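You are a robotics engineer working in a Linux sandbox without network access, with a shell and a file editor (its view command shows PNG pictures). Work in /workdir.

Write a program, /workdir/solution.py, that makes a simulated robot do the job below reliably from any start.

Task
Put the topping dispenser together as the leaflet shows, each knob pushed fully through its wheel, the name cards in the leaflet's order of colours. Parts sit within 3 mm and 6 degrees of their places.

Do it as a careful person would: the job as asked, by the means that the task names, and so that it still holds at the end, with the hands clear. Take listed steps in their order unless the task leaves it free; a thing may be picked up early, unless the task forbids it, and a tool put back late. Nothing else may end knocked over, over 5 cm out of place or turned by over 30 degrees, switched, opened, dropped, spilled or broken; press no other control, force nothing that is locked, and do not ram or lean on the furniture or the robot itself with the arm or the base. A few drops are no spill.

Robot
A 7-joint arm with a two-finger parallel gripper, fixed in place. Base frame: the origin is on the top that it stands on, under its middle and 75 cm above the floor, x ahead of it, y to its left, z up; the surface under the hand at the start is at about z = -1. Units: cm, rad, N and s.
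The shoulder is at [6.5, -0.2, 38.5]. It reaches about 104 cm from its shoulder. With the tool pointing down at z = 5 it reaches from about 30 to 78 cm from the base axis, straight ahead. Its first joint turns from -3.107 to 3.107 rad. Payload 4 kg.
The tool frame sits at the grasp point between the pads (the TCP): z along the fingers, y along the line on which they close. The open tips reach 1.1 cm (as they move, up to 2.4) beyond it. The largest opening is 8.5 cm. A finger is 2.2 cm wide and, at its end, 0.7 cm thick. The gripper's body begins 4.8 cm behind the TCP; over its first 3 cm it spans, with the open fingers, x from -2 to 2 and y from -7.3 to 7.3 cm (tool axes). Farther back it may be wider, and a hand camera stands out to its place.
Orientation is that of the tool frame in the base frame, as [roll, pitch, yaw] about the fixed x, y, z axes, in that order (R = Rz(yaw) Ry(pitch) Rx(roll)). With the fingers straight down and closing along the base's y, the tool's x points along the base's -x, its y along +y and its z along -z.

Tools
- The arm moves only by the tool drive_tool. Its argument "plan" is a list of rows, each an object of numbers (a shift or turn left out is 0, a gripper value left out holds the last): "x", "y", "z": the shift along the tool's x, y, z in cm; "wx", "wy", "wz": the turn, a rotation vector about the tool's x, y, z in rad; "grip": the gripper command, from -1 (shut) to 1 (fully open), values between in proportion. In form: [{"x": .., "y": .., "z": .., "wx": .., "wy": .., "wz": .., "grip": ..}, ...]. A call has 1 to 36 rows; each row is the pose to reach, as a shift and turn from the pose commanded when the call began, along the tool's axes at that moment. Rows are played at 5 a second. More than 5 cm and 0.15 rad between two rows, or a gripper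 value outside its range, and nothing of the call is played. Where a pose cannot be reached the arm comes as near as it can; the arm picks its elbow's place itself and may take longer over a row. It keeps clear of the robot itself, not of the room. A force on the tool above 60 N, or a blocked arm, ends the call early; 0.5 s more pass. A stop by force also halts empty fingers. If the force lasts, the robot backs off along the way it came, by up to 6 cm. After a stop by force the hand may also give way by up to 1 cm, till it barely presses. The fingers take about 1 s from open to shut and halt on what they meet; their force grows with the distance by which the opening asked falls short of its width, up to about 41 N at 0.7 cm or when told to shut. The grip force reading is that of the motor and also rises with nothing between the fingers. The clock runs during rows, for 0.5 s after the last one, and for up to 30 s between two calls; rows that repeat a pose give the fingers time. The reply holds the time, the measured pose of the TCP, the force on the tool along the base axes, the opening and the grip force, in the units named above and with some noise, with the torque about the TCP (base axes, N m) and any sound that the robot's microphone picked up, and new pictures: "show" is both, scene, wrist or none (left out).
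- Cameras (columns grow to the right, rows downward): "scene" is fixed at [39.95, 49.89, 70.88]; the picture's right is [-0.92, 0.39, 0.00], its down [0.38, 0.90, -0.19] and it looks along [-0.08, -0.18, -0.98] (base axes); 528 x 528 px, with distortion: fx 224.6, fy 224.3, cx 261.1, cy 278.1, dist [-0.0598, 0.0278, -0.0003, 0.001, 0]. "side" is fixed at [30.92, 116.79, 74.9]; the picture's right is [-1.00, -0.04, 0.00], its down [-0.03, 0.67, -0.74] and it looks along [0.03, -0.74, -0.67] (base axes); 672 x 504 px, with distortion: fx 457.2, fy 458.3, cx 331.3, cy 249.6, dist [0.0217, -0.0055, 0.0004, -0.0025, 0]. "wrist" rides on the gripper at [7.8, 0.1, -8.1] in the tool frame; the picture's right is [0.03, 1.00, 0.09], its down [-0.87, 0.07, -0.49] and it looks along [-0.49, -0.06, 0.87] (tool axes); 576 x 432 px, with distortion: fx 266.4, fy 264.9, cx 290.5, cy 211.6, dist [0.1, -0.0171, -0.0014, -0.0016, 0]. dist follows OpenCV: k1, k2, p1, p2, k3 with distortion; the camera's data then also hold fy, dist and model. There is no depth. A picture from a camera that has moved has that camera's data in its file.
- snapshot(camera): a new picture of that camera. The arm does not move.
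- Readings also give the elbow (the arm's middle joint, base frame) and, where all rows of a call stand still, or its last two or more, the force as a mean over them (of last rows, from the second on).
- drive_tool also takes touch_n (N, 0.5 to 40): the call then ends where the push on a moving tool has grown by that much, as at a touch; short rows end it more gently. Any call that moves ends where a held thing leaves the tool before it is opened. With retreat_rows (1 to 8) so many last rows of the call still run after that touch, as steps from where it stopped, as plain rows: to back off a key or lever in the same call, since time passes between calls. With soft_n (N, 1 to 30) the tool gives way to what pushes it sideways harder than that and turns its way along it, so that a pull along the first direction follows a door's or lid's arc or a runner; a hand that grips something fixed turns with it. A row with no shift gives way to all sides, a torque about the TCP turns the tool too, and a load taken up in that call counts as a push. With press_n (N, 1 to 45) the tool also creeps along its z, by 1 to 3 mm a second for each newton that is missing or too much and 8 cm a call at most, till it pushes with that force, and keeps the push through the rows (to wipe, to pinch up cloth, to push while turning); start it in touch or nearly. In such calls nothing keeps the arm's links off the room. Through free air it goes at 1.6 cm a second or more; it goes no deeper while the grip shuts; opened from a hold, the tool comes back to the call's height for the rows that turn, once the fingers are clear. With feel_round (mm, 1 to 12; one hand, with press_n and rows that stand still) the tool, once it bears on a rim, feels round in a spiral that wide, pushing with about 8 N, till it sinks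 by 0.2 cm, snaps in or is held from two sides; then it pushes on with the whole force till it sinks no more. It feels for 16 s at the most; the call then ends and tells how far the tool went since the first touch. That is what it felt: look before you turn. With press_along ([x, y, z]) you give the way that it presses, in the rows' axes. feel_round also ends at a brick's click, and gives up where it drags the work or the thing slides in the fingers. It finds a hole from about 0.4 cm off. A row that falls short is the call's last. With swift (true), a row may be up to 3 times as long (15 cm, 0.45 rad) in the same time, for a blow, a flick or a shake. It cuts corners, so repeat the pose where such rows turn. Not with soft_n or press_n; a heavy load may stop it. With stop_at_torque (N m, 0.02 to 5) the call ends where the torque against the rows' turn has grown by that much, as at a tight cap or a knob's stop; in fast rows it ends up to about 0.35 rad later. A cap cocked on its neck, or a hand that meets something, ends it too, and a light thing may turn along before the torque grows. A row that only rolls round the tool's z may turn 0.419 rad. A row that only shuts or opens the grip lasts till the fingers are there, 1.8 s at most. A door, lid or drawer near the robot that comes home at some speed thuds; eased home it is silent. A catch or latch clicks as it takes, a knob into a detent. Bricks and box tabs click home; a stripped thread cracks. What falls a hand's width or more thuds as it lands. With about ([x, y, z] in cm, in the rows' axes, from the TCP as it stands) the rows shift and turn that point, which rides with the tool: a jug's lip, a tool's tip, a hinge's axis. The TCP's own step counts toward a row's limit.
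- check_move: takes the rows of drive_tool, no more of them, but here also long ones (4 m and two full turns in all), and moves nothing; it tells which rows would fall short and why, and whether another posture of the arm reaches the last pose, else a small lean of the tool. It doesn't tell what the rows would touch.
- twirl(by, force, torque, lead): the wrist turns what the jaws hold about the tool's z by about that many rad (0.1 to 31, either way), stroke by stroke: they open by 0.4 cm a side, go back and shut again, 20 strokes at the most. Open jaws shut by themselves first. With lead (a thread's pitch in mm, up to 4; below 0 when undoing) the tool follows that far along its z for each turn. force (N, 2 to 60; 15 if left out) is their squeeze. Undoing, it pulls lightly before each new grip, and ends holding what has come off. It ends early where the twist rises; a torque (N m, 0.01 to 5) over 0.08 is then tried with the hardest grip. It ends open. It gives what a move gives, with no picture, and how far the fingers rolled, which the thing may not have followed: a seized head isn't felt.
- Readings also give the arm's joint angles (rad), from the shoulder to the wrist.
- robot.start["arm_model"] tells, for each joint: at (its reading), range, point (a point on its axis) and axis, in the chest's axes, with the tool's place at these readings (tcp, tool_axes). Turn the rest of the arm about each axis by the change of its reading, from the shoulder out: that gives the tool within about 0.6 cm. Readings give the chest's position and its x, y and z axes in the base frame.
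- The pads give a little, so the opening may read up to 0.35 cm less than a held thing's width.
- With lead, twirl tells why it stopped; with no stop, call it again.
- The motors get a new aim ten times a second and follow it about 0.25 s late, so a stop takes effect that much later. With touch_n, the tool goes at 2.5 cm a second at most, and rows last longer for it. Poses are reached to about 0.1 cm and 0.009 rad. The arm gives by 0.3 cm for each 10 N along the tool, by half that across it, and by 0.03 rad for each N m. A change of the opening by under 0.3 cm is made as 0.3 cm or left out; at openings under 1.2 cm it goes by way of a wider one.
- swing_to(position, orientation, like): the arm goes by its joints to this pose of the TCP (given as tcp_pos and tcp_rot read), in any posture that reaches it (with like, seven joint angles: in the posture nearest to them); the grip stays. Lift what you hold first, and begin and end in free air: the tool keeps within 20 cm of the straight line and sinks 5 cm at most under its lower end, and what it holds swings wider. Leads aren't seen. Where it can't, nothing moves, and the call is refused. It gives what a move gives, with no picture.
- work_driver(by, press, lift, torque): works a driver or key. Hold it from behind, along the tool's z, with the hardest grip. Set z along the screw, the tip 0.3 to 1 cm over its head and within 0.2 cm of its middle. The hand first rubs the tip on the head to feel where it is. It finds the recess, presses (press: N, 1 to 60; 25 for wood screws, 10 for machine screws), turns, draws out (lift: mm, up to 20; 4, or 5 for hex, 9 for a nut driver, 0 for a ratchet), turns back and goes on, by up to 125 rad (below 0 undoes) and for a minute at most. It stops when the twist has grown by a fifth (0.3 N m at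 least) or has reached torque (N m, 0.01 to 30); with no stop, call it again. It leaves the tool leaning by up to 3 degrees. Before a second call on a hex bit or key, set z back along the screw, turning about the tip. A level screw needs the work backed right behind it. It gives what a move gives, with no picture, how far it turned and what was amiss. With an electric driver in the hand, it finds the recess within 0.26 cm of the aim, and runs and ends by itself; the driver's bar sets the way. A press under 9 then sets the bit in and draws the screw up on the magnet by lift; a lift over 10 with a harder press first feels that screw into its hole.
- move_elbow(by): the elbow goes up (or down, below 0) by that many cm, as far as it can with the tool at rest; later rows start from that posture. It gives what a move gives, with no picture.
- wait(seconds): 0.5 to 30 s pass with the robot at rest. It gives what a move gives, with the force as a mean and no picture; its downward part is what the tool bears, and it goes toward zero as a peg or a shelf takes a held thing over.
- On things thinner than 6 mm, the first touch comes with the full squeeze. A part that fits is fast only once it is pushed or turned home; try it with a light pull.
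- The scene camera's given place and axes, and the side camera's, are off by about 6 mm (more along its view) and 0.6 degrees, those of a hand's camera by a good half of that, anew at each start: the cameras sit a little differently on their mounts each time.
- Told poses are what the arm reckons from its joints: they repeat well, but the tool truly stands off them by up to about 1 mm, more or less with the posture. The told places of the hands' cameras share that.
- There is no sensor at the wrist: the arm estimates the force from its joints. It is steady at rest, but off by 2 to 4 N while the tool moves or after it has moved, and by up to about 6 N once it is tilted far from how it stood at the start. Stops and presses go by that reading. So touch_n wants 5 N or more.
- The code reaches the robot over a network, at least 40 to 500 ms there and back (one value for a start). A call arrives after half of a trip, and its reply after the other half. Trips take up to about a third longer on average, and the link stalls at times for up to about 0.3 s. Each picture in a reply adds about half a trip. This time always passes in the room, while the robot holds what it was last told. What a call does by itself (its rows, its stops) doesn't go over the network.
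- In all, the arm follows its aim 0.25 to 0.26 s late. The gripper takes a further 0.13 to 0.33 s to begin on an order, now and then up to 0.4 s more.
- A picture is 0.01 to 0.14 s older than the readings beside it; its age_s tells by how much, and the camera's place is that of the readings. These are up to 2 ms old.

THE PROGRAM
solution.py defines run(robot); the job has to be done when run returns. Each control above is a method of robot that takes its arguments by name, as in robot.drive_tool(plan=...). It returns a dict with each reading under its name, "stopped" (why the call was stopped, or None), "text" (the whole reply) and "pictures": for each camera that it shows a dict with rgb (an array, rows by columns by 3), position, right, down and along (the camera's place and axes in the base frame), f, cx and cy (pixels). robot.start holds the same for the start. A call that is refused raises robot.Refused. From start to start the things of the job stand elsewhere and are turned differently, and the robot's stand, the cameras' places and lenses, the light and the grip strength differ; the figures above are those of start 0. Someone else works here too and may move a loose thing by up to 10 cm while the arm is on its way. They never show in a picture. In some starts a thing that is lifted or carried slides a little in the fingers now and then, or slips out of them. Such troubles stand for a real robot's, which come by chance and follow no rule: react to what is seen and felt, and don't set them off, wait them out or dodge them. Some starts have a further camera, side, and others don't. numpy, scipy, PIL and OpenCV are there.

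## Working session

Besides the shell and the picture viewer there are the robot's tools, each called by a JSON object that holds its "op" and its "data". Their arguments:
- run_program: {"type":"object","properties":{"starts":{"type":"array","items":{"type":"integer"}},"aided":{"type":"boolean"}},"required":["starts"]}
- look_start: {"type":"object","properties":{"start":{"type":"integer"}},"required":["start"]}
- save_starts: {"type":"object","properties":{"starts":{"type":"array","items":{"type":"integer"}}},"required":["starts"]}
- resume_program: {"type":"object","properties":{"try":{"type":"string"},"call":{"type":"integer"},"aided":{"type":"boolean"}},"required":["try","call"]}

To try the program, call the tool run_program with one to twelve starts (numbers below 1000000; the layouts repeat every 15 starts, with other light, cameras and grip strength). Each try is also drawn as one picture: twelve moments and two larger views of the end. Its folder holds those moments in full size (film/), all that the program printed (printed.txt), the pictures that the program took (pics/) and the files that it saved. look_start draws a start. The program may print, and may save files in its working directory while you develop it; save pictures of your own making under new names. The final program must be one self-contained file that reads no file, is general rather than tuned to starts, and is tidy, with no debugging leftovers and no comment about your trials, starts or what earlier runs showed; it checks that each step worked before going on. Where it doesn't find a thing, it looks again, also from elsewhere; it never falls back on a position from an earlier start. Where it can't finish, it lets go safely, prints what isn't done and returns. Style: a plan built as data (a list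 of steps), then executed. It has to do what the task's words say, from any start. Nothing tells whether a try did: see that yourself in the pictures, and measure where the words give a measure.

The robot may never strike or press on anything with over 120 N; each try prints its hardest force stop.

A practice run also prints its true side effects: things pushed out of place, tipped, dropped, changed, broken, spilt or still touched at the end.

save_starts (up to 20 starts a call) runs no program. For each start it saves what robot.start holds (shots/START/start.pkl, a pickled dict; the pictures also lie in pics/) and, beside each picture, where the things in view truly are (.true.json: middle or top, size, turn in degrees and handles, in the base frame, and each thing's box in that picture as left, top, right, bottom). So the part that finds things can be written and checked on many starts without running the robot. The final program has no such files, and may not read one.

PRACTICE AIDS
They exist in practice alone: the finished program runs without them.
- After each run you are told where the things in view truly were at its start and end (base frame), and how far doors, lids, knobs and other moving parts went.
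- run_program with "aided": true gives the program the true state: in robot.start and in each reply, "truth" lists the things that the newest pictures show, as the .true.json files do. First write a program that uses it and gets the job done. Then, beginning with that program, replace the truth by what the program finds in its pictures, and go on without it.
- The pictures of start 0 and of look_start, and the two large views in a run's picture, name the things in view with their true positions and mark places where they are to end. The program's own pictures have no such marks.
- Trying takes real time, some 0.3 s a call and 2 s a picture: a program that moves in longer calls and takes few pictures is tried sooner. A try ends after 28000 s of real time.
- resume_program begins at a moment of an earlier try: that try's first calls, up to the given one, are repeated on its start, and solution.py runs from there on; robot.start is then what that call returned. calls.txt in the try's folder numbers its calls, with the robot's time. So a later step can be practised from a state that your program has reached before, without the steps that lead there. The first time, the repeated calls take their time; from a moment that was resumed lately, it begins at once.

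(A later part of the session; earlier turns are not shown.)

```bash
cd /workdir; cat src/k_job.py
```

```text
# ----------------------------------------------------------------------------------------------
# Fitting one part
# ----------------------------------------------------------------------------------------------

@dataclass(frozen=True)
class Step:
    kind: Kind
    bay: int = None  # without a bay, the parts of the kind are only laid within reach
    needs: tuple = ()  # the kinds that have to be in its bay before it

    def __str__(self):
        return self.kind.name + {None: "s within reach", -1: " (left)", 0: " (middle)", 1: " (right)"}[self.bay]


PROBES = [(0, 0), (0, 0), (1, 0), (-1, 0), (0, 1), (0, -1), (1.5, 1), (-1.5, -1), (1.5, -1), (-1.5, 1)]
STROKES = np.tile([1, 1, 0, -1, -1, 0], 4) / 3, np.tile([1, 2, 3, 2, 1, 0, -1, -2, -3, -2, -1, 0], 2) / 3  # short, full
FROM_THE_FRONT = [(0, 1, -0.8), (1, 1, -0.8), (-1, 1, -0.8)]
FROM_ABOVE = [(0.7, 0.1, -1), (-0.7, 0.1, -1), (0, 0.1, -1)]


def shortfalls(kind):
    """How a part may stand off its seat: offsets, each with its spread in cm and degrees. The first is none."""
    out, hole = kind.outward, shift(y=KNOB_SHOULDER)
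    offsets = [(frame(short * out), cm, degrees) for short, cm, degrees in ((0, 0.08, 1), (0.4, 0.25, 4), (0.9, 0.3, 5))]
    if kind.pushes:
        offsets += [(frame(short * out), 0.4, 2) for short in np.arange(1.7, 8.5, 0.9)]
    if kind is KNOB:
        offsets += [(hole @ turn(X, droop * DEG) @ inverse(hole) @ frame(short * out), 0.3, 4)
                    for short in np.arange(1.6, 5.3, 0.7) for droop in (0, 12, 24)]
    return offsets


class Fitter:
    def __init__(self, hand):
        self.hand, self.arm, self.bench = hand, hand.arm, hand.bench
        self.origins = {}  # where parts lay before they were taken

    def advance(self, step):
        """Does the next thing that a step needs. True once it is seen to be done."""
        if step.bay is None:
            return self.free_up(step.kind)
        part = self.bench.fitted(step.kind, step.bay) or self.adopt(step)
        if part is None:
            self.fetch(step)
        elif not self.inspect(step, part):
            self.bench.parts.remove(part)
            raise Trouble("it doesn't show in its place")
        elif self.bench.seated(part):
            return True
        elif step.kind.twist:
            self.push_on(step, part)
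        elif step.kind.pushes:
            self.push_home(step, part)
        else:
            self.release(part)
            raise Trouble("it doesn't sit in its place")
        return False

    def adopt(self, step):
        """Takes a loose part as put in, if it lies so that a push will bring it home."""
        for part in self.bench.loose(step.kind) if step.kind.pushes else ():
            seat = self.bench.seat(step.kind, step.bay)
            x, y, z, _, _, yaw = difference(seat, part.place @ nearest_twin(step.kind, part.place, seat))
            if abs(x) < 0.8 and -8 < y < 1 and abs(z) < 0.7 and abs(yaw) < 8 * DEG:
                self.bench.parts.remove(part)
                self.bench.add(part, step.bay)
                return part
        return None

    def fetch(self, step):
        """Takes a part and puts it in, or lays it down so that it can be."""
        if step.kind is CATCHER:  # in the hand it will hide the stand
            stand = self.bench.stand
            self.see_stand([self.hand.look_at(stand.middle, 24, along(stand.pose[:3, :3] @ FROM_THE_FRONT[0]))])
        loose, target = self.bench.loose(step.kind), self.target(step)
        if not loose:
            raise Trouble("it wasn't found")
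        in_the_way = [part for part in loose if part.corners[:, 2].min() > self.bench.table + 5]
        chooser = Chooser(self.bench, in_the_way or loose)
        transfer = (chooser.transfer(target) or chooser.unblock(target)
                    or chooser.detour(lambda part: Chooser(self.bench, [part]).transfer(target), step.kind.rests))
        if transfer is None:
            raise Trouble("no grasp brings it there", chooser.parts[0].middle)
        self.take(transfer)
        if not transfer.target.final:
            return self.lay_down(transfer.target.pose @ transfer.twin)
        self.bring(step, transfer.twin, transfer.grasp)
        (self.work_in if step.kind.twist else self.insert)(step, transfer.twin)
        self.let_go(step)
        if step.kind.pushes:
            self.push_home(step, transfer.part)

    def free_up(self, kind):
        """Lays down elsewhere a part that the arm couldn't reach past the hoppers. True if there is none."""
        def reachable(part):
            return Chooser(self.bench.built_up(), [part]).transfer(Target(part.place, 0.3 * Z))

        for part in self.bench.loose(kind):
            transfer = not reachable(part) and Chooser(self.bench, [part]).detour(reachable, kind.rests[:1])
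            if transfer:
                self.take(transfer)
                self.lay_down(transfer.target.pose @ transfer.twin)
                return False
        return True

    def look_into(self, step):
        """Sees whether a lost part has stayed in its place, or part way in."""
        part = Part(step.kind, self.bench.seat(step.kind, step.bay))
        self.bench.add(part, step.bay)
        with contextlib.suppress(Trouble):
            if self.inspect(step, part):
                return
        self.bench.parts.remove(part)

    def target(self, step):
        seat = self.bench.seat(step.kind, step.bay)
        return Target(seat @ frame(step.kind.short), seat[:3, :3] @ step.kind.way_in, twist=step.kind.twist)

    def tool_for(self, step, twin, standoff=None):
        """The tool pose that has the held part at its target, or free of its host by a standoff."""
        target = self.target(step)
        offset = 0 if standoff is None else target.offset(standoff)
        return moved(target.pose @ twin @ inverse(self.hand.held.pose), offset)

    @staticmethod
    def release(part):
        part.ride(None)
        part.bay = None

    # Seeing

    def see_held(self, view):
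        """Finds how the held part sits between the fingers: much as before, or slid down and swung round."""
        def belief(aside, down, degrees):
            return Belief(part, (aside, 0.03, down), (0.4, degrees, 0.4), pads)

        part, before, others = self.hand.held, self.hand.held.pose, self.bench.parts
        sinking = unit(-view.riders[0].pose[2, :3] * (1, 0, 1))
        pads = frame(1.3 * Z, np.c_[np.cross(Y, sinking), Y, sinking])
        slid, guesses = belief(0.1, 0.3, 10), []
        outcomes = [(refit([view], belief(0.08, 0.015, 2), others, 10), part.pose)]
        if outcomes[0][0] < 0.6 or apart(inverse(before), inverse(part.pose))[0] > 0.08:
            for swing, slide in itertools.product(range(-24, 25, 6), (0.1, 0.7)):
                part.pose = pads @ shift(z=slide) @ turn(Y, swing * DEG) @ inverse(pads) @ before
                guesses.append((seek([view], belief(0.2, 0.3, 3), others, 24), part.pose))
            for _, part.pose in ranked(guesses)[:4]:
                seek([view], belief(0.1, 0.15, 2), others, 10)
                outcomes.append((fit([(view, part)], [slid], others) - 0.06, part.pose))
        agreement, part.pose = ranked(outcomes)[0]
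        if agreement < 0.3:
            part.pose = before
            raise Trouble("it can't be made out between the fingers")
        return agreement

    def see_stand(self, views):
        bench, stand, before = self.bench, self.bench.stand, self.bench.stand.pose
        stand.pose = frame((*before[:2, 3], bench.table)) @ turn(Z, heading(before))
        agreement = refit(views, Belief(stand, (0.2, 0.2, 0.01), (0.05, 0.05, 0.7)), bench.parts)
        if agreement < 0.35:
            stand.pose = before
            if sum(len(Outline(view, stand, bench.parts).points) for view in views) > 100:
                raise Trouble("the stand isn't where it was", stand.middle)
        return agreement

    def see_host(self, views, step):
        """Finds the stand, and the part on it that takes the step's."""
        agreement, host = self.see_stand(views), self.bench.host(step.kind, step.bay)
        if host is not self.bench.stand:
            self.bench.snug(host)
            belief = Belief(host, (0.1, 0.1, 0.01), (0.15, 0.15, 1.5))
            agreement = refit(views, belief, self.bench.parts, 8)
            if agreement < self.bench.SURE:
                host.pose = belief.pose
        return agreement

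    def see_both(self, step):
        view = self.hand.look()
        self.see_held(view)
        return self.see_host([view], step)

    def see_wheel(self, views, wheel):
        """How well a fitted wheel shows, and how far it has spun on its axle."""
        outcomes = []
        for spin in range(-24, 25, 12):
            self.bench.reseat(wheel, (0, 0, 0, 0, spin * DEG, 0))
            outcomes.append((refit(views, Belief(wheel, (0.02, 0.1, 0.02), (0.5, 5, 0.5)), self.bench.parts), wheel.pose))
        agreement, wheel.pose = ranked(outcomes)[0]
        return agreement, wrapped(self.bench.off_seat(wheel)[4], 60 * DEG)

    def see_knob_and_chute(self, step):
        """Follows the held knob and its chute as they yield to a push.

        Returns how far the knob is short of its seat, by how many degrees the chute leans back,
        and by how many the knob points above the chute's axle.
        """
        bench, view, knob = self.bench, self.hand.look(), self.hand.held
        chute = bench.host(KNOB, step.bay)
        with contextlib.suppress(Trouble):
            self.see_stand([view])
        bench.reseat(chute, 0.7 * bench.off_seat(chute))
        for belief in (Belief(chute, (0.1, 0.1, 0.03), (3, 0.5, 1.5), chute.pose @ shift(0, 2.8, SPIGOT)),
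                       Belief(knob, (0.1, 0.005, 0.1), (2, 0.3, 1), shift(z=1.8))):
            if refit([view], belief, bench.parts) < 0.35:
                belief.thing.pose = belief.pose
        inside = inverse(bench.seat(KNOB, step.bay)) @ knob.place
        return -inside[1, 3], -bench.off_seat(chute)[3] / DEG, inside[2, 1] / DEG

    def measure(self, step, part, views):
        """How well a part that was put in shows, at its seat or on its way there."""
        bench, outcomes = self.bench, []
        self.see_host(views, step)
        spin = self.see_wheel(views, part)[1] if part.kind is WHEEL else bench.off_seat(part)[4] * (part.kind is KNOB)
        for k, (offset, cm, degrees) in enumerate(shortfalls(step.kind)):
            bench.reseat(part, difference(np.eye(4), offset @ turn(Y, spin)))
            belief = Belief(part, (cm, cm, cm / 2), degrees, part.pose @ frame(part.shape.middle))
            outcomes.append((refit(views, belief, bench.parts) - 0.04 * bool(k), part.pose))
        agreement, part.pose = ranked(outcomes)[0]
        return agreement

    def inspect(self, step, part):
        """Looks at a part that was put in, from two sides at least. False if it doesn't show at all."""
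        views, poses, start = [self.hand.look()], [self.arm.pose], part.pose
        for direction in FROM_ABOVE if step.kind is KNOB else FROM_THE_FRONT:
            part.pose = start
            views.append(self.hand.look_at(part.middle, 22, unlike(poses, self.bench.stand.pose[:3, :3] @ direction)))
            poses.append(self.arm.pose)
            seen = self.measure(step, part, views) > 0.4
            if seen and self.bench.seated(part):
                break
        return seen

    # Taking and letting go

    def grip(self, part, grasp):
        arm, hand, bench = self.arm, self.hand, self.bench
        arm.set_opening(grasp.opening)
        planned = part.place @ grasp.pose
        hand.go(backed(planned))
        agreement = bench.settle(part, [hand.look()], 0.015)
        tool = part.place @ grasp.pose
        cm, rad = apart(planned, tool)
        bench.parts.remove(part)
        if agreement < bench.SURE or cm > 0.7 or rad > 0.15:
            raise Trouble("it isn't where it was", part.middle)
        if arm.follow([backed(tool, HOVER - 1.5), tool], touch_n=9):
            arm.close_on(grasp.width, part.kind.squeeze)
        if not arm.holding:
            self.withdraw(grasp.opening)
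            raise Trouble("the fingers didn't close on it")
        part.pose, hand.held = inverse(nudged(grasp.pose, difference(tool, arm.pose) * (1, 0, 1, 0, 1, 0))), part

    def take(self, transfer):
        self.grip(transfer.part, transfer.grasp)
        if transfer.part.kind in (CATCHER, *ON_TRAY):
            self.origins = {transfer.part: [Target(self.arm.pose @ transfer.part.pose, 0.3 * Z, final=False)]}
        self.arm.follow([moved(self.arm.aim, LIFT * Z)], 0.8, rest=1)
        self.see_held(self.hand.look())

    def withdraw(self, opening):
        self.arm.set_opening(opening)
        self.arm.follow([backed(self.arm.aim, cm) for cm in (1, 2.5, HOVER)], 2.5, rest=1)

    def let_go(self, step=None):
        """Leaves the held part where it is: on the table, or as the part of a step."""
        part, self.hand.held = self.hand.held, None
        part.pose, part.on = self.arm.pose @ part.pose, None
        self.bench.add(part, step and step.bay)
        self.withdraw(self.arm.opening + 0.35 if step and step.kind.twist else release_opening(self.arm.opening))

    def lay_down(self, pose):
        tool = pose @ inverse(self.hand.held.pose)
        self.hand.go(moved(tool, STANDOFF * Z))
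        with contextlib.suppress(Trouble):
            self.see_held(self.hand.look())
        tool = pose @ inverse(self.hand.held.pose)
        self.arm.follow([moved(tool, 1.7 * Z), tool], 0.4, touch_n=8)
        self.let_go()

    def put_aside(self):
        """Puts the held part back, or on a free place of the table; failing that, down where it is."""
        part, room = self.hand.held, self.bench.room()
        here = Part(part.kind, self.arm.pose @ part.pose)
        places = (table_places(self.bench, here, rest) for rest in (*part.kind.rests, here.pose))
        for target in itertools.chain(self.origins.get(part, ()), *places):
            for twin in sorted(part.kind.twins, key=lambda twin: tilt(target.pose @ twin @ inverse(part.pose))):
                tool, offset = target.pose @ twin @ inverse(part.pose), target.offset(STANDOFF)
                if effort(tool, offset) < math.inf and crowding(tool, offset, self.arm.opening + 0.7, room) < math.inf:
                    return self.lay_down(target.pose @ twin)
        self.arm.follow([moved(self.arm.pose, (self.bench.table - self.hand.lowest(self.arm.pose)) * Z)], 0.4, touch_n=6)
        self.let_go()

    # Putting in

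    def bring(self, step, twin, grasp):
        """Carries the held part to just before its place, and lines it up there by sight."""
        def checked(standoff):
            tool = self.tool_for(step, twin, standoff)
            if effort(tool, 0) == math.inf or self.bench.room().hand_gap(tool, arm.opening) < -0.1 \
                    or difference(grasp.pose, inverse(hand.held.pose))[2] < -step.kind.slack:
                raise Trouble("it has slid too far in the fingers")
            return tool

        hand, arm = self.hand, self.arm
        hand.go(checked(STANDOFF), lambda: self.see_stand([hand.look()]))
        for _ in range(3):
            self.see_both(step)
            tool = checked(step.kind.standoff)
            cm, rad = apart(arm.pose, tool)
            if cm < 0.15 and rad < 0.02:
                break
            if not arm.follow([self.tool_for(step, twin, STANDOFF), tool], rest=1, touch_n=9):
                arm.follow([self.tool_for(step, twin, STANDOFF)], rest=1)
            arm.sync()

    def insert(self, step, twin):
        """Leads the part in; where it meets a rim, it looks again and tries a little to one side."""
        arm, inward = self.arm, -unit(self.target(step).way_out)
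        aside = unit(np.cross(inward, arm.pose[:3, 0]))
        for probe in 1.3 * step.kind.play * np.array(PROBES) @ (np.cross(inward, aside), aside):
            entry, end = (moved(self.tool_for(step, twin, standoff), probe) for standoff in (0.4, None))
            arm.follow([entry], 1, rest=1)
            arm.follow([end], 0.2, touch_n=8)
            if apart(arm.pose, end)[0] < 0.3:
                return
            arm.follow([entry, self.tool_for(step, twin, step.kind.standoff)], 0.5, rest=1)
            arm.sync()
            self.see_both(step)
        raise Trouble("it didn't go in")

    def work_in(self, step, twin):
        """Sets a knob's tip into the hole, sees that the chute hasn't given way to it, and drives it home."""
        for _ in range(3):
            before = self.target(step).pose
            self.arm.follow([self.tool_for(step, twin, -0.45)], 0.15, rest=1)
            if self.see_both(step) > self.bench.SURE and apart(before, self.target(step).pose)[0] < 0.2:
                return self.drive_home(step, twin)
            self.arm.follow([self.tool_for(step, twin, 0.8)], 0.15, rest=1)
            self.see_both(step)
            self.arm.follow([self.tool_for(step, twin, 0.5)], rest=1)
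        raise Trouble("its tip didn't find the hole")

    def drive_home(self, step, twin):
        """Pushes a knob through its tight holes, turning it to and fro so that a light push is enough.

        The arm's give tells the push. The knob has to bear down meanwhile, or it would tip the chute, and the hand
        dips by as much as the knob then yields between the pads. At the end it leans away, to keep off the chute.
        """
        def tool(depth, angle, dip=0.0, down=0.05):
            return (bench.stand.pose @ seat @ shift(0, depth + KNOB_HEAD, -down) @ turn(X, -dip * DEG)
                    @ shift(y=-KNOB_HEAD) @ turn(Y, angle) @ grasp)

        def reached():
            return difference(bench.stand.pose @ seat, arm.pose @ inverse(grasp))[1]

        def free(angle):
            return strain(joints_for(tool(-1, angle))) < math.inf and room.hand_gap(tool(-1, angle), arm.opening) > 0

        arm, bench, room, grasp = self.arm, self.bench, self.bench.room(), twin @ inverse(self.hand.held.pose)
        seat = inverse(bench.stand.pose) @ bench.seat(KNOB, step.bay)
        ends = [[0, *itertools.takewhile(free, np.linspace(0, side * KNOB.twist, 12)[1:])][-1] for side in (-1, 1)]
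        short, give, dip, extra, lean, stalls = -reached(), 0.0, 1.0, 0.0, 0.0, 0
        while stalls < 9 and reached() < 0.8:
            depth, strokes = reached(), STROKES[int(short > 0.3 or stalls % 2)]
            gives = np.linspace(give, min(give + 0.35 * (lean < 5), 0.6 + 0.02 * stalls), len(strokes))
            dips = np.linspace(dip, np.interp(short, (0.2, 0.33, 0.9, 2.2), (-2, 3 + extra, 3 + extra, 4.5 + extra)), len(strokes))
            arm.follow([tool(depth + give, angle, dip, 0.05 + 0.45 * give + clamp(0.1 * (lean - 1.5), 0, 0.25))
                        for give, angle, dip in zip(gives, np.interp(strokes, (-1, 0, 1), (ends[0], 0, ends[1])), dips)], rest=1)
            gain = reached() - depth
            give, dip = max(gives[-1] - gain, 0), dips[-1]
            short, lean, kink = self.see_knob_and_chute(step)
            extra = clamp(extra + 0.5 * (kink - 2.5), 0, 5)
            if short < -0.05 or short < 0.12 + 0.02 * stalls and gain < 0.1 and give > 0.4:
                break
            if gain < 0.05:
                stalls += 1
                give *= bool(stalls % 3)
        self.line_up_wheel(step, functools.partial(tool, reached() + 0.1, dip=dip), ends)

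    def line_up_wheel(self, step, tool, ends):
        """Turns the held knob till two vanes of its wheel stand equally high again."""
        wheel, angle = self.bench.fitted(WHEEL, step.bay), 0.0
        for _ in range(4):
            self.arm.follow([tool(angle)], 0.2, rest=1)
            view = self.hand.look()
            with contextlib.suppress(Trouble):
                self.see_host([view], step)
            agreement, off = self.see_wheel([view], wheel)
            if agreement < self.bench.SURE or abs(off) < 2.5 * DEG:
                break
            angle = clamp(angle - off, *ends)
        self.arm.follow([tool(angle - clamp(angle, -4 * DEG, 4 * DEG))])

    def push_on(self, step, knob):
        """Takes hold of a knob that is part way in, and drives it further."""
        bench, target, spin = self.bench, self.target(step), self.bench.off_seat(knob)[4]
        x, y, z = apply(inverse(knob.place) @ target.pose, KNOB_SHOULDER * Y)
        knob.pose, short = knob.pose @ shift(x, 0, z) @ turn(Y, -spin), y - KNOB_SHOULDER
        self.release(knob)
        transfer = Chooser(bench.without([bench.host(KNOB, step.bay)]), [knob]).transfer(target)
        if transfer is None or math.hypot(x, z) > 0.5 or y > KNOB_TIP - 0.3:
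            bench.parts.remove(knob)
            raise Trouble("it can't be driven further")
        opening = clamp(transfer.grasp.width + short, transfer.grasp.width + 0.4, transfer.grasp.opening)
        self.grip(knob, replace(transfer.grasp, opening=opening))
        self.arm.follow([target.pose @ shift(y=-short) @ transfer.twin @ inverse(knob.pose)], 0.2, rest=1)
        self.drive_home(step, transfer.twin)
        self.let_go(step)

    def push_home(self, step, part):
        """Pushes a part the rest of the way with the shut fingers."""
        arm, room, seat = self.arm, self.bench.room(part), self.bench.seat(step.kind, step.bay)
        arm.set_opening(0)
        back = seat[:3, 1] * (min(step.kind.short[1], self.bench.off_seat(part)[1]) - 1.0)
        poke = min(step.kind.pushes, key=lambda poke: effort(seat @ poke, back) + crowding(seat @ poke, back, 0, room)
                   + 0.05 * np.abs(joints_for(seat @ poke) - arm.joints).max())
        self.hand.go(backed(moved(seat @ poke, back), 3))
        self.see_stand([self.hand.look()])
        seat = self.bench.seat(step.kind, step.bay)
        arm.follow([moved(seat @ poke, back)], touch_n=9)
        arm.follow([seat @ shift(y=0.08) @ poke], 0.25, touch_n=9)
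        self.bench.reseat(part, difference(seat, arm.pose @ inverse(poke)) * (0, 1, 0, 0, 0, 0))
        clear = moved(arm.pose, -seat[:3, 1])
        arm.follow([clear, backed(clear, 5)], 2.5, rest=1)
```

```bash
cd /workdir; cat src/g_bench.py; cat dev/drop.py; cat dev/ln.sh
```

```text
# ----------------------------------------------------------------------------------------------
# What is known to be on the table
# ----------------------------------------------------------------------------------------------

class Part(Body):
    def __init__(self, kind, pose):
        super().__init__(kind.shape, pose)
        self.kind, self.bay = kind, None

    @property
    def middle(self):
        return apply(self.place, self.kind.hull.middle)

    @property
    def corners(self):
        return apply(self.place, self.kind.hull.corners)


class Room:
    """The hulls that the hand and what it holds have to keep clear of."""

    def __init__(self, parts, floor):
        self.floor, self.hulls = floor, [part.kind.hull for part in parts]
        self.inverses = [inverse(part.place) for part in parts]
        self.margins = [part.kind.margin if part.on is None or part.kind in (HOPPER, LID) else 0.0 for part in parts]
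        self.middles = np.array([apply(part.place, part.kind.hull.middle) for part in parts])
        self.radii = np.array([hull.radius for hull in self.hulls]) + self.margins
        self.tall = [k for k, part in enumerate(parts) if part.kind is not ROBOT and part.corners[:, 2].max() > 15]

    def gap(self, pose, shape, most=2.0):
        """The least room round a shape at a pose, up to most."""
        most = min((shape.corners @ pose[2, :3]).min() + pose[2, 3] - self.floor, most)
        for k in np.flatnonzero(shape.distance(apply(inverse(pose), self.middles)) - self.radii < most):
            most = self.hulls[k].gap(shape, self.inverses[k] @ pose, most + self.margins[k]) - self.margins[k]
        return most

    def hand_gap(self, pose, opening, most=2.0):
        """The least room round the hand and the forearm, up to most."""
        forearm = apply(forearm_pose(joints_for(pose)), np.outer(np.linspace(0, FOREARM, 9), Z))
        for k in self.tall:
            most = min(self.hulls[k].distance(apply(self.inverses[k], forearm)).min() - 6, most)
        return self.gap(pose, hand_shape(round(opening, 1)), most)


@dataclass
class Region:
    """Where a search looks: in squares round some spots."""
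    spots: np.ndarray
    slide: float  # half the side of a square
    rests: list = None  # how the thing lies there, if not as it usually does on the table
    ground: list = ()
    slacks: tuple = ((0.1, 0),)  # pairs of how far its height may be off and by how many degrees it may lean


def squares(pose, x, y, slide, **more):
    """The region that covers a stretch of the table, given in the frame of a pose."""
    ticks = 2 * slide * np.arange(-8, 9)
    spots = pose[:3, 3] + np.array(list(itertools.product(ticks, ticks, [0])))
    low, high = np.transpose([span(x), span(y)]) + [[-0.7 * slide], [0.7 * slide]]
    local = apply(inverse(pose), spots)[:, :2]
    return Region(spots[((local > low) & (local < high)).all(1)], slide, **more)


class Bench:
    """The things on the table, as the pictures have shown them."""

    SURE = 0.45

    def __init__(self):
        self.parts, self.stand, self.table = [Part(ROBOT, np.eye(4))], None, -1.0
        self.headroom = 0.0  # kept over the table for things that haven't been found yet
        self.spots = np.zeros((0, 3))  # points of the table on which only things of the job have been seen
        self.foreign = np.zeros((0, 3))  # points that are taken by other things, off the table or unseen

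    def add(self, part, bay=None):
        """Takes note of a part: loose, or fitted in a bay, with its frame turned as its seat's."""
        self.parts.append(part)
        if bay is not None:
            part.pose = part.pose @ nearest_twin(part.kind, part.place, self.seat(part.kind, bay))
            part.ride(self.stand)
            part.bay = bay

    def without(self, parts):
        other = copy.copy(self)
        other.parts = [part for part in self.parts if part not in parts]
        return other

    def built_up(self):
        """The bench as it will be when the lids are on."""
        later = self.without([part for part in self.parts if part.kind in STACK])
        for kind, bay in itertools.product(STACK, BAYS):
            later.add(Part(kind, later.seat(kind, bay)), bay)
        return later

    def of(self, kind):
        return [part for part in self.parts if part.kind is kind]

    def loose(self, kind):
        return [part for part in self.of(kind) if part.on is None]

    def strays(self):
        """The loose parts that may be laid elsewhere on the table."""
        return [part for kind in (LID, CHUTE, WHEEL, HOPPER) for part in self.loose(kind)]

    def missing(self, kind):
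        return kind.count - len(self.of(kind))

    def fitted(self, kind, bay):
        return next((part for part in self.of(kind) if part.bay == bay), None)

    def host(self, kind, bay):
        return self.stand if kind.host is STAND else self.fitted(kind.host, bay)

    def seat(self, kind, bay):
        """Where a part of a kind belongs in a bay."""
        return self.host(kind, bay).place @ shift(bay * PITCH if kind.host is STAND else 0) @ frame(kind.seat)

    def off_seat(self, part):
        return difference(self.seat(part.kind, part.bay), part.place)

    def seated(self, part):
        off = self.off_seat(part)
        leaning = np.linalg.norm(off[3:] * (1, part.kind not in (WHEEL, KNOB), 1))
        return off[:3] @ part.kind.outward < 0.24 and np.linalg.norm(off[:3]) < 0.35 and leaning < 4.5 * DEG

    def reseat(self, part, off=(0,) * 6):
        """Takes a fitted part to be off its seat by a shift and turn."""
        part.pose = inverse(self.stand.pose) @ nudged(self.seat(part.kind, part.bay), off)

    def snug(self, part):
        """Brings the pose of a part that sits in its place within the play that it has there."""
        play = np.r_[0.11, 0.11, 0.03, np.array([0.25, 0.25, 2]) * DEG]
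        self.reseat(part, np.clip(self.off_seat(part), -play, play))

    def room(self, *leave_out):
        return Room([part for part in self.parts if part not in leave_out], self.table + self.headroom)

    def clutter_height(self, poses):
        """The top of the tallest loose part that someone may have moved under some tool poses."""
        way = np.array(poses)[:, :2, 3]
        return max([self.table + self.headroom] + [part.corners[:, 2].max() for part in self.parts if part.kind.host
                                                   and part.on is None and cdist(way, part.corners[:, :2]).min() < 16])

    def level(self):
        """Sets the stand level, and takes the table's height from it."""
        self.stand.pose = frame(self.stand.pose[:3, 3]) @ turn(Z, heading(self.stand.pose))
        self.table = self.stand.pose[2, 3]

    def tiles(self, x, y, size):
        """The middles of squares that cover a stretch of the table, given in the stand's frame."""
        ticks = [np.linspace(low + size / 2, high - size / 2, math.ceil((high - low) / size)) for low, high in (x, y)]
        return apply(self.stand.pose, [(a, b, 0) for k, a in enumerate(ticks[0]) for b in ticks[1][::(-1) ** k]])

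    def best_views(self, views, middle, radius, count):
        """The views that show a patch nearest, steepest and least hidden."""
        def badness(view):
            sight = view.pose[:3, 3] - middle
            return np.linalg.norm(sight) / min(unit(sight)[2], 0.9) ** 3 * (6 - 5 * view.share_seen(patch, screens))

        patch = middle + np.c_[np.vstack([polygon(radius, 10), polygon(radius / 2, 5)]), np.zeros(15)]
        screens = [part for part in self.parts if part.kind in (ROBOT, STAND, LEAFLET)]
        return sorted((view for view in views if view.shows(view.project(middle))), key=badness)[:count]

    def settle(self, part, views, height=0.1, lookalikes=(np.eye(4),), wobble=0.0):
        """Fits a loose part to some views, starting from each of some turns. Returns how well it agrees."""
        def belief(cm, degrees):
            return Belief(part, (cm, cm, height), (wobble, wobble, degrees), frame(part.middle))

        wobble = max(wobble, part.kind.wobble)
        start, guesses, outcomes = part.pose, [], [(0.0, part.pose)]
        for lookalike in lookalikes:
            part.pose = start @ lookalike
            guesses.append((seek(views, belief(0.5, min(30 / part.shape.radius, 10)), self.parts), part.pose))
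        for share, part.pose in ranked(guesses)[:2]:
            if share > 0.35:
                seek(views, belief(0.25, 15 / part.shape.radius), self.parts, 8)
                outcomes.append((fit([(view, part) for view in views], [belief(0.5, 5)], self.parts), part.pose))
        agreement, part.pose = ranked(outcomes)[0]
        return agreement

    def overlaps(self, part):
        return any(np.linalg.norm(other.middle - part.middle) < 2.2
                   or other.kind.hull.distance(apply(inverse(other.place), [part.middle]))[0] < 0
                   for other in self.parts if other is not part and other.kind is not TRAY)

    def matched(self, kind, views, region):
        """Parts of a kind that may lie in a region, the likeliest first, each after its likeness and agreement."""
        sign, slide, candidates, distinct = kind.sign or kind.shape, region.slide, [], []
        for spot, rest in itertools.product(region.spots, region.rests or kind.rests[:1]):
            body = Body(sign, moved(rest, (*(spot - apply(rest, sign.middle))[:2], self.table)))
            for view in self.best_views(views, apply(body.pose, sign.middle), 0.7 * (slide + sign.radius), kind.glances):
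                candidates += matches(view, body, distinct_yaws(kind, rest), slide, self.parts, region.ground)
        for likeness, pose in ranked(candidates):
            if len(distinct) < 100 and not self.overlaps(Part(kind, pose)) and \
                    all(cm > 0.7 or rad > 0.2 for cm, rad in (apart(pose, other) for _, other in distinct)):
                distinct.append((likeness, pose))
        for likeness, pose in distinct:
            nearest = self.best_views(views, apply(pose, sign.middle), sign.radius, 3) or views[:1]
            closer = matches(nearest[0], Body(sign, pose), np.arange(-1, 2) * kind.yaws.step * DEG, max(slide / 4, 1.5),
                             self.parts, region.ground)
            likeness, pose = ranked(closer or [(likeness, pose)])[0]
            for height, wobble in region.slacks:
                part = Part(kind, pose)
                agreement = self.settle(part, nearest, height, kind.lookalikes, wobble) - 0.06 * bool(wobble)
                yield likeness, agreement - 0.12 * (cdist([part.middle[:2]], self.foreign[:, :2]) < 1.5).any(), part

    def search(self, kind, views, region, count=1, least=0.48):
        """Looks for things of a kind in a region, and adds up to count of them."""
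        def add_better_than(need):
            for _, agreement, part in ranked(found):
                if len(added) < count and agreement > need and part not in added and not self.overlaps(part):
                    added.append(part)
                    self.parts.append(part)
            return added

        found, added = [], []
        for likeness, agreement, part in self.matched(kind, views, region) if count else ():
            found.append((agreement ** 2 * likeness, agreement, part))
            if len(found) >= 5 + 4 * count and len(add_better_than(max(least, 0.6))) == count:
                break
        return add_better_than(least)

    def leads(self, kind, views, regions):
        """Pairs of a merit and a part that may be a lost one: as it rests in some regions, or anyhow above them."""
        def nearest(point):
            return self.best_views(views, point, 3, 4)

        found = [(agreement, part) for region in regions for _, agreement, part
                 in itertools.islice(self.matched(kind, views, region), 10 + len(region.spots))]
        if kind.shape.radius > 7:
            found = [(agreement + 0.08, part) for agreement, part in found]
        else:
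            sighting, middles = Sighting(kind.shape, views, self.parts), np.vstack([region.spots for region in regions])
            top = max(part.corners[:, 2].max() for part in self.parts if part.kind not in (ROBOT, LEAFLET))
            spots = sighting.spots((*middles.min(0)[:2] - 9, self.table), (*middles.max(0)[:2] + 9, top + 4))
            for spot in spots[(cdist(spots[:, :2], self.spots[:, :2]) < 5).any(1)][:4]:
                for pose in sighting.poses(nearest(spot), spot, self.table) if nearest(spot) else ():
                    part = Part(kind, pose)
                    found.append((self.settle(part, nearest(spot), 0.3, wobble=5) - 0.06, part))
            found = [(agreement + min(sighting.cover(nearest(part.middle), part.pose[:3, :3], part.pose[:3, 3]), 0.3) / 2,
                      part) for agreement, part in found]
        return [lead for lead in ranked(found) if not self.overlaps(lead[1])]


def distinct_yaws(kind, rest):
    """The kind's yaws, without those at which it would look as at an earlier one."""
    repeats = [rotation_vector((rest @ twin @ inverse(rest))[:3, :3]) for twin in kind.twins]
    period = min([abs(w[2]) for w in repeats if abs(w[2]) > 0.1 and math.hypot(*w[:2]) < 0.01] + [2 * math.pi])
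    return [yaw * DEG for yaw in kind.yaws if yaw * DEG < period - 0.01]

import random
P={CATCHER:0.5,CHUTE:0.5,WHEEL:0.6,KNOB:0.8,HOPPER:0.5,LID:0.6,**{c:0.8 for c in CARDS.values()}}
ST=dict(armed=False,seen=set(),rng=None,done=set())
def _patch():
    go,carry,advance=Hand.go,Job.carry_out,Fitter.advance
    def go2(s,goal,before=None):
        if not (s.held and ST['armed']): return go(s,goal,before)
        ST['armed']=False; rng=ST['rng']; arm=s.arm; up,across=s.route(goal); u=rng.random(); grip=arm.grip; tail=[]
        if u>0.5 and across:
            arm.follow([up]); k=rng.randrange(len(across)); arm.follow(across[:k+1],3.5); tail=across[k+1:k+3]
        elif u>0.2: arm.follow([nudged(arm.pose,rng.random()*difference(arm.pose,up))])
        r.say('DROP',s.held.kind.name,s.arm.pose[:3,3].round(1),'fall',round(s.lowest(arm.pose)-s.bench.table,1))
        arm.holding=False; arm.grip=float(min(1,2*(arm.opening+0.5)/FULL_OPENING-1)); arm.follow(tail,2,rest=4); arm.grip=grip; arm.holding=True; arm.follow([],rest=5)
        r.say('  still held'); return go(s,goal,before)
    def carry2(s,step):
        ST['rng']=ST['rng'] or random.Random(SEED+int(abs(s.bench.stand.pose[0,3])*1000))
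        if step in ST['seen']: return None
        ST['armed']=step.bay is not None and ST['rng'].random()<P[step.kind]; ST['seen'].add(step)
        why=carry(s,replace(step,needs=tuple(k for k in step.needs if k not in (KNOB,WHEEL))))
        for k in P: k.count-=s.bench.missing(k)
        return why
    def advance2(s,step):
        if step.kind is not KNOB: return advance(s,step)
        try: return advance(s,step)
        except StopIteration:
            part=s.hand.held; s.origins={}; s.arm.follow([s.tool_for(step,ST['twin'],STANDOFF)]); s.put_aside(); part.kind=copy.copy(KNOB); KNOB.count-=1; return True
    def work(s,step,twin): ST['twin']=twin; raise StopIteration
    Hand.go,Job.carry_out,Fitter.advance,Fitter.work_in=go2,carry2,advance2,work
_patch(); SEED=1
#!/bin/bash
# ln.sh run from to  (call numbers)
awk -v a="$2" -v b="$3" '{n=substr($1,2)+0} n>=a && n<=b' /workdir/runs/$1/log.txt | if [ -z "$ALL" ]; then grep -v "swing_to.*[0-9] *$" | awk '!/drive_tool/ || /touch_n|press_n|soft_n|stopped|left/'; else cat; fi | sed "s/{'position.*} //; s/the force on the tool changed by as much.*/TOUCH/; s/drive_tool//; s/{'touch_n': \([0-9]*\)}/t\1/; s/-0\.00/0/g; s/0\.00/0/g; s/-0\.0 /0 /g; s/ 0\.0 / 0 /g; s/ [0-9]*s\]//; s/  */ /g" | cut -c1-${W:-150}
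```

```bash
cd /workdir; cat src/e_arm.py; W=170 dev/ln.sh 040_start5 320 362
```

```text
# ----------------------------------------------------------------------------------------------
# The arm
# ----------------------------------------------------------------------------------------------

SHOULDER = np.array([6.0, 0.0, 38.5])
UPPER_ARM, FOREARM, WRIST_TO_TCP = 42.1, 31.4, 30.95
FULL_OPENING = 8.5
POINTING_DOWN = turn(X, math.pi)


class Trouble(Exception):
    """Something didn't go as planned: at a spot, or else at the hand."""

    def __init__(self, what, spot=None):
        super().__init__(what)
        self.spot = spot


def clamp(value, low, high):
    return max(low, min(value, high))


def joints_for(pose):
    """The joint angles for a tool pose, whatever their ranges.

    The elbow is up, but where the wrist is nearly straight it leans sideways with the tool.
    """
    out = pose[:3, 3] - WRIST_TO_TCP * pose[:3, 2] - SHOULDER
    stretch = np.linalg.norm(out)
    elbow = math.acos(clamp((stretch ** 2 - UPPER_ARM ** 2 - FOREARM ** 2) / (2 * UPPER_ARM * FOREARM), -1, 1))
    rise = math.atan2(FOREARM * math.sin(elbow), UPPER_ARM + FOREARM * math.cos(elbow))
    line = rotation(Z * math.atan2(out[1], out[0])) @ rotation(Y * math.acos(out[2] / stretch))
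    down, aside, ahead = pose[:3, 2] @ line
    straightness = clamp((0.55 + elbow - rise - math.atan2(down, ahead)) / 0.35, 0, 1)
    upper = line @ rotation(Z * straightness * clamp(math.atan2(aside, down), -0.5, 0.5)) @ rotation(-Y * rise)
    wrist = rotation(-Y * elbow) @ upper.T @ pose[:3, :3] * (-1, -1, 1)
    return np.r_[ball_angles(upper, math.atan2(out[1], out[0])), elbow, ball_angles(wrist, 0)] * (1, 1, -1, 1, -1, 1, -1)


def ball_angles(axes, near):
    """The turns about z, y and z that make up a rotation, with the first of them nearest to an angle."""
    first = near + wrapped(math.atan2(axes[1, 2], axes[0, 2]) - near, math.pi)
    rest = rotation(-Z * first) @ axes
    return first, math.atan2(rest[0, 2], rest[2, 2]), math.atan2(rest[1, 0], rest[1, 1])


def forearm_pose(joints):
    base, lift, twist, elbow = joints[:4]
    return frame(SHOULDER) @ turn(Z, base) @ turn(Y, lift) @ turn(Z, -twist) @ shift(z=UPPER_ARM) @ turn(Y, elbow)


def pose_for(joints):
    roll, bend, spin = joints[4:]
    return (forearm_pose(joints) @ shift(z=FOREARM) @ turn(Z, -roll) @ turn(Y, bend) @ turn(Z, math.pi - spin)
            @ shift(z=WRIST_TO_TCP))


def strain(joints):
    """How near a posture is to the ends of the joints' ranges; infinite beyond them."""
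    base, lift, twist, elbow, roll, bend, spin = joints
    if not (abs(base) < 2.7 and abs(twist) < 1.1 and 0.25 < elbow < 2.49 and abs(roll) < (1.5 if bend > 0.2 else 0.4)
            and bend < 1.97 and abs(spin) < 2.93 and UPPER_ARM * math.sin(lift) + FOREARM * math.sin(lift + elbow) > 14):
        return math.inf
    return (max(abs(spin) - 2.4, 0) * 2 + max(0.5 - elbow, 0) * 2 + max(elbow - 2.35, 0) * 4
            + max(bend - 1.75, 0) * 3 + abs(twist))


def steps_between(pose, goal, longest):
    """Poses along the straight way to a goal, no further apart than a row may be."""
    step = difference(pose, goal)
    count = math.ceil(max(np.linalg.norm(step[:3]) / longest, np.linalg.norm(step[3:]) / 0.14, 1))
    return [nudged(pose, step * (k + 1) / count) for k in range(count)]


def nearest_on(way, pose):
    """The pose on a way that is nearest to a pose."""
    weights, feet = np.array([1, 1, 1, 100, 100, 100]), []
    for start, end in zip(way, way[1:]):
        step = difference(start, end)
        share = difference(start, pose) @ (weights * step) / (step @ (weights * step) + 1e-9)
        feet.append(nudged(start, clamp(share, 0, 1) * step))
    return min(feet, key=lambda foot: difference(foot, pose) ** 2 @ weights, default=pose)


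def sweep(start, joints, goal, count=None):
    """Pairs of a pose and its joint angles along the way to a goal on which all joints move evenly."""
    change, error = joints_for(goal) - joints, difference(pose_for(joints), start)
    count = count or math.ceil(np.abs(change) @ (14, 14, 10, 10, 6, 6, 3) + 0.01)
    return [(nudged(pose_for(joints + share * change), (1 - share) * error), joints + share * change)
            for share in np.linspace(0, 1, count + 1)[1:]]


class Arm:
    def __init__(self, robot):
        self.robot, self.grip, self.holding = robot, 1.0, False
        self.note(robot.start)

    def note(self, reply, way=()):
        """Takes in a reply. The aim is the pose last commanded: the way's end, or where on it the tool stopped."""
        self.pose = frame(reply["tcp_pos"], Rotation.from_euler("xyz", reply["tcp_rot"]).as_matrix())
        self.opening, self.joints = reply["gripper_width"], np.array(reply["joint angles"])
        self.stopped, self.reply = reply["stopped"], reply
        self.aim = self.pose if not way else nearest_on(way, self.pose) if self.stopped else way[-1]
        if "out of reach" in reply["text"] or apart(self.aim, self.pose)[0] > 1.5:
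            self.aim = self.pose
        if self.holding and self.opening < (self.grip + 1) / 2 * FULL_OPENING + 0.1:
            self.holding = False
            raise Trouble("it slipped out of the fingers")

    def sync(self):
        """In free air the tool is at its aim: corrects an aim that was misjudged at a stop."""
        if apart(self.aim, self.pose)[0] > 0.12:
            self.aim = self.pose

    def follow(self, way, longest=4.5, rest=0, **options):
        """Drives through the poses of a way and rests for some rows. False if it was stopped."""
        poses = [self.aim]
        for goal in way:
            poses += steps_between(poses[-1], goal, longest)
        poses = poses[1:] + poses[-1:] * rest
        while poses:
            rows = [difference(self.aim, pose) for pose in poses[:36]]
            rows = list(itertools.takewhile(lambda row: np.linalg.norm(row[3:]) < 2.9, rows))
            plan = [dict(zip(("x", "y", "z", "wx", "wy", "wz"), map(float, row)), grip=self.grip) for row in rows]
            try:
                self.note(self.robot.drive_tool(plan=plan, **options), [self.aim, *poses[:len(rows)]])
            except self.robot.Refused as refusal:
                raise Trouble(f"a move was refused ({refusal})") from refusal
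            (cm, rad), poses = apart(self.pose, poses[len(rows) - 1]), poses[len(rows):]
            if self.stopped or cm > 1.5 or rad > 0.1:
                return False
            poses = steps_between(self.aim, poses[0], longest) + poses[1:] if poses else []
        return True

    def set_opening(self, cm):
        self.grip, self.holding = float(clamp(2 * cm / FULL_OPENING - 1, -1, 1)), False
        self.note(self.robot.drive_tool(plan=[dict(grip=self.grip)] * 2), [self.aim] * 2)

    def close_on(self, width, squeeze):
        self.set_opening(width - squeeze)
        self.holding = max(width - squeeze, width - 0.6, 0) + 0.1 < self.opening < width + 0.3

    def swing(self, goal):
        """Goes to a pose with all joints moving evenly. False if it was stopped."""
        count = math.ceil(abs(joints_for(goal)[0] - self.joints[0]) / 1.2 + 0.01)
        for pose, joints in sweep(self.pose, self.joints, goal, count):
            try:
                reply = self.robot.swing_to(position=pose[:3, 3].tolist(), like=joints.tolist(),
                                            orientation=Rotation.from_matrix(pose[:3, :3]).as_euler("xyz").tolist())
                self.note(reply, [pose])
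            except self.robot.Refused:
                self.follow([between for between, _ in sweep(self.pose, self.joints, pose)])
            if self.stopped or apart(self.pose, pose)[0] > 1.5:
                return False
        return True

    def cross(self, way):
        """Goes to the end of a way, in the usual posture. What is held is carried gently. False if it was stopped."""
        if self.holding and not self.follow(way, 3.5, rest=1) and self.stopped:
            return False
        return self.swing(way[-1])
[323 settle wheel 0.67 0 -0.04 0 / 0 0 0.0
[323 settle orange card 0.9 0.04 -0.05 0 / -0.1 0 0.4
[323 settle knob 0.81 0 -0.05 0 / -0.6 0.8 -0.6
[323 settle stand 0.74 0 -0.07 -0.01 / -0.1 -0.1 0.1
[323 STEP 5 wheel (left) 15:59:36
[323 take wheel [51.3 22.7 1.4] tilt 20 w 2.45
[326 settle wheel 0.6 -0.03 0.03 -0.01 / 0.2 0 -0.1
[327 3 t9 [51.98 21.97 6.4 ] F [-0.1, 0.1, 1.4] w 4.0 0 stopped in row 3: TOUCH
[329 TROUBLE in grip the fingers didn't close on it
[329 look_again [53.6 20.1 13. ]
[338 settle tray 0.73 0.11 0.05 -0.01 / -0.1 0 0.0
[338 settle wheel 0.83 0.01 -0.01 0 / 0.1 0 0.3
[338 settle orange card 0.92 -0.05 0.03 0.02 / -0.1 -0.1 0.3
[338 settle purple card 0.88 -0.11 0 0.02 / 0 0 0.6
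[338 settle teal card 0.88 0 -0.05 0.01 / 0 0 0.0
[338 settle knob 0.8 -0.04 0.07 0.01 / -2.5 3.9 -0.4
[338 settle knob 0.78 0.05 -0.04 -0.01 / 0.1 -2.1 0.0
[338 settle knob 0.77 0.05 0.07 0.01 / -2.9 1.2 -1.6
[338 leads wheel 4 [(0.89, [51.3, 22.8, 1.4]), (0.88, [51.3, 22.8, 1.4]), (0.83, [51.3, 22.8, 1.4])] cpu 291
[338 accept wheel [51.3 22.8 1.4] up [-0. -0.01 1. ]
[338 take wheel [51.3 22.8 1.4] tilt 20 w 2.45
[341 settle wheel 0.56 0.01 0.03 0 / 0.1 0 -0.2
[342 3 t9 [52.17 22.27 6.41] F [0.2, 0.8, 2.1] w 4.0 0 stopped in row 3: TOUCH
[344 TROUBLE in grip the fingers didn't close on it
[344 look_again [53.8 20.4 13. ]
[353 settle wheel 0.82 -0.02 0 0 / 0.1 0 0.1
[353 settle orange card 0.89 -0.02 0 0.01 / 0 0 -0.0
[353 settle purple card 0.89 -0.02 0.01 0 / 0.1 0.1 -0.2
[353 settle teal card 0.87 -0.01 0.01 0.01 / 0 0 -0.1
[353 settle knob 0.71 -0.02 0 -0.01 / 1.8 -0.6 -0.7
[353 settle knob 0.75 -0.02 0.04 -0.01 / -1.0 -1.2 -0.4
[353 settle knob 0.73 0.01 -0.05 0 / 0.8 0.9 -0.5
[353 leads wheel 4 [(0.87, [51.3, 22.8, 1.4]), (0.82, [51.3, 22.8, 1.4]), (0.79, [51.3, 22.8, 1.4])] cpu 298
[353 accept wheel [51.3 22.8 1.4] up [-0. 0. 1.]
[353 take wheel [51.3 22.8 1.4] tilt 20 w 2.45
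[356 settle wheel 0.59 -0.01 0 0 / 0 0 0.1
[357 3 t9 [52.11 22.14 6.38] F [0.2, -0.1, 0.2] w 4.0 0 stopped in row 3: TOUCH
[359 TROUBLE in grip the fingers didn't close on it
[359 look_again [53.7 20.2 13. ]
```

```bash
cd /workdir; grep -n "DROP\|TROUBLE\|Trouble\|STEP\|step" runs/040_start7/log.txt | head -20 | cut -c1-160
```

```text
46:[47 163s] STEP 0 crumb catcher (middle) 15:48:42
59:[58 188s] DROP crumb catcher [53.2 13.4  8.1] fall 6.0
62:[60 192s] TROUBLE in go it slipped out of the fingers
103:[98 295s] STEP 1 lids within reach 15:50:29
104:[98 295s] STEP 2 chute (left) 15:50:30
115:[107 313s] DROP chute [51.7 40.5  9.3] fall 4.9
118:[109 318s] TROUBLE in go it slipped out of the fingers
136:[119 337s] TROUBLE in look_at the camera can't be brought into place
137:[119 337s] TROUBLE in look_at the camera can't be brought into place
138:[119 337s] TROUBLE in look_at the camera can't be brought into place
141:    if self.fitter.advance(step):
147:    if step.kind is not KNOB: return advance(s,step)
150:    self.fetch(step)
153:    self.bring(step, transfer.twin, transfer.grasp)
168:    raise Trouble("it slipped out of the fingers")
169:<run_path>.Trouble: it slipped out of the fingers
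178:    reasons = {step: job.carry_out(step) for step in plan}
184:    why=carry(s,replace(step,needs=tuple(k for k in step.needs if k not in (KNOB,WHEEL))))
186:    self.recover(step, self.hand.arm.pose[:3, 3] if trouble.spot is None else trouble.spot)
```

```bash
cd /workdir; ALL=1 W=200 dev/ln.sh 040_start5 324 329; echo; W=170 dev/ln.sh 040_start7 58 98; echo; ALL=1 W=170 dev/ln.sh 040_start2 52 60
```

```text
[324 2 [32.47 20.53 22.98] F [0.6, -0.3, 0.6] w 4.0 0 
[325 swing_to 0 [53.26 20.54 11.41] F [-1.3, -0.2, 1.3] w 4.0 0 
[326 settle wheel 0.6 -0.03 0.03 -0.01 / 0.2 0 -0.1
[327 3 t9 [51.98 21.97 6.4 ] F [-0.1, 0.1, 1.4] w 4.0 0 stopped in row 3: TOUCH
[328 2 [52.02 21.86 6.45] F [0.1, 0.2, 1.1] w 4.0 0 
[329 5 [53.57 20.07 12.99] F [0.4, 0.5, 1.2] w 4.0 0 
[329 TROUBLE in grip the fingers didn't close on it
[329 look_again [53.6 20.1 13. ]

[58 DROP crumb catcher [53.2 13.4 8.1] fall 6.0
[60 TROUBLE in go it slipped out of the fingers
[64 stand 0.88 0.04 -0.02 0.01 / 0 0 0.0
[64 measure crumb catcher (middle) 0.36 0.16 -2.49 -0.31 / 1.3 -0.8 0.4
[67 stand 0.87 -0.07 0.01 0 / 0 0 -0.5
[67 measure crumb catcher (middle) 0.4 0.20 -2.41 -0.41 / 1.3 -0.5 1.1
[70 stand 0.86 0.01 0.01 0 / 0 0.0 0.1
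[70 measure crumb catcher (middle) 0.41 0.22 -2.37 -0.47 / 1.3 -0.1 1.4
[70 look_again [52.5 12.7 8. ]
[82 stand 0.93 0 -0.02 0 / 0 0.0 0.2
[82 measure crumb catcher (middle) 0.72 0.07 -2.39 -0.28 / 2.6 0 1.2
[84 stand 0.93 0 0.02 0 / 0 0 -0.1
[84 measure crumb catcher (middle) 0.71 0.30 -2.38 -0.18 / 3.5 0.2 1.2
[86 stand 0.88 0 -0.01 0 / 0 0 0.0
[86 measure crumb catcher (middle) 0.57 0.32 -2.34 -0.03 / 4.9 0 1.2
[89 stand 0.73 -0.05 -0.07 -0.01 / 0 0.0 0.1
[90 1 t9 [46.42 13.44 2.09] F [-1.4, -0.4, 0.9] w 0 33.9 
[91 23 t9 [41.45 14.23 2.11] F [-2.1, 1.5, 2.0] w 0 34.1 stopped in row 23: TOUCH
[96 stand 0.88 0.04 0.04 0.01 / 0 0 0.1
[96 measure crumb catcher (middle) 0.41 -0.04 -0.78 -0.06 / -3.9 -0.5 -0.0
[98 stand 0.83 0.01 0.04 0 / 0 0 -0.3
[98 measure crumb catcher (middle) 0.47 0.16 0.05 0.08 / 2.2 -3.2 -1.4
[98 STEP 1 lids within reach 15:50:29
[98 STEP 2 chute (left) 15:50:30
[98 take chute [51.6 40.5 -1. ] tilt 15 w 5.6

[52 2 [40.47 8.44 18.02] F [0.8, -1.0, -1.3] w 2.42 0.1 
[53 swing_to 0 [60.78 -2.83 9.9 ] F [-0.7, -0.8, 1.1] w 2.42 0 
[54 settle crumb catcher 0.87 0.04 0.02 0 / -0.1 0 0.0
[55 3 t9 [60.86 -2.8 2.92] F [0.0, 0.4, 0.5] w 2.42 0 
[56 2 [60.86 -2.8 2.92] F [0.0, 0.3, 0.5] w 0 26.3 
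[57 2 [60.86 -2.8 2.92] F [-0.1, 0.3, 0.5] w 2.42 0 
[58 5 [60.79 -2.78 9.94] F [-0.2, 0.2, -0.2] w 2.42 0.1 
[58 TROUBLE in grip the fingers didn't close on it
[58 look_again [60.8 -2.8 9.9]
[59 2 [60.71 -2.77 17.97] F [0.8, -0.1, -0.1] w 2.42 0 
[60 swing_to 0 [56.93 -6.79 23.94] F [-0.2, 0.2, -0.6] w 2.42 0.1 
```

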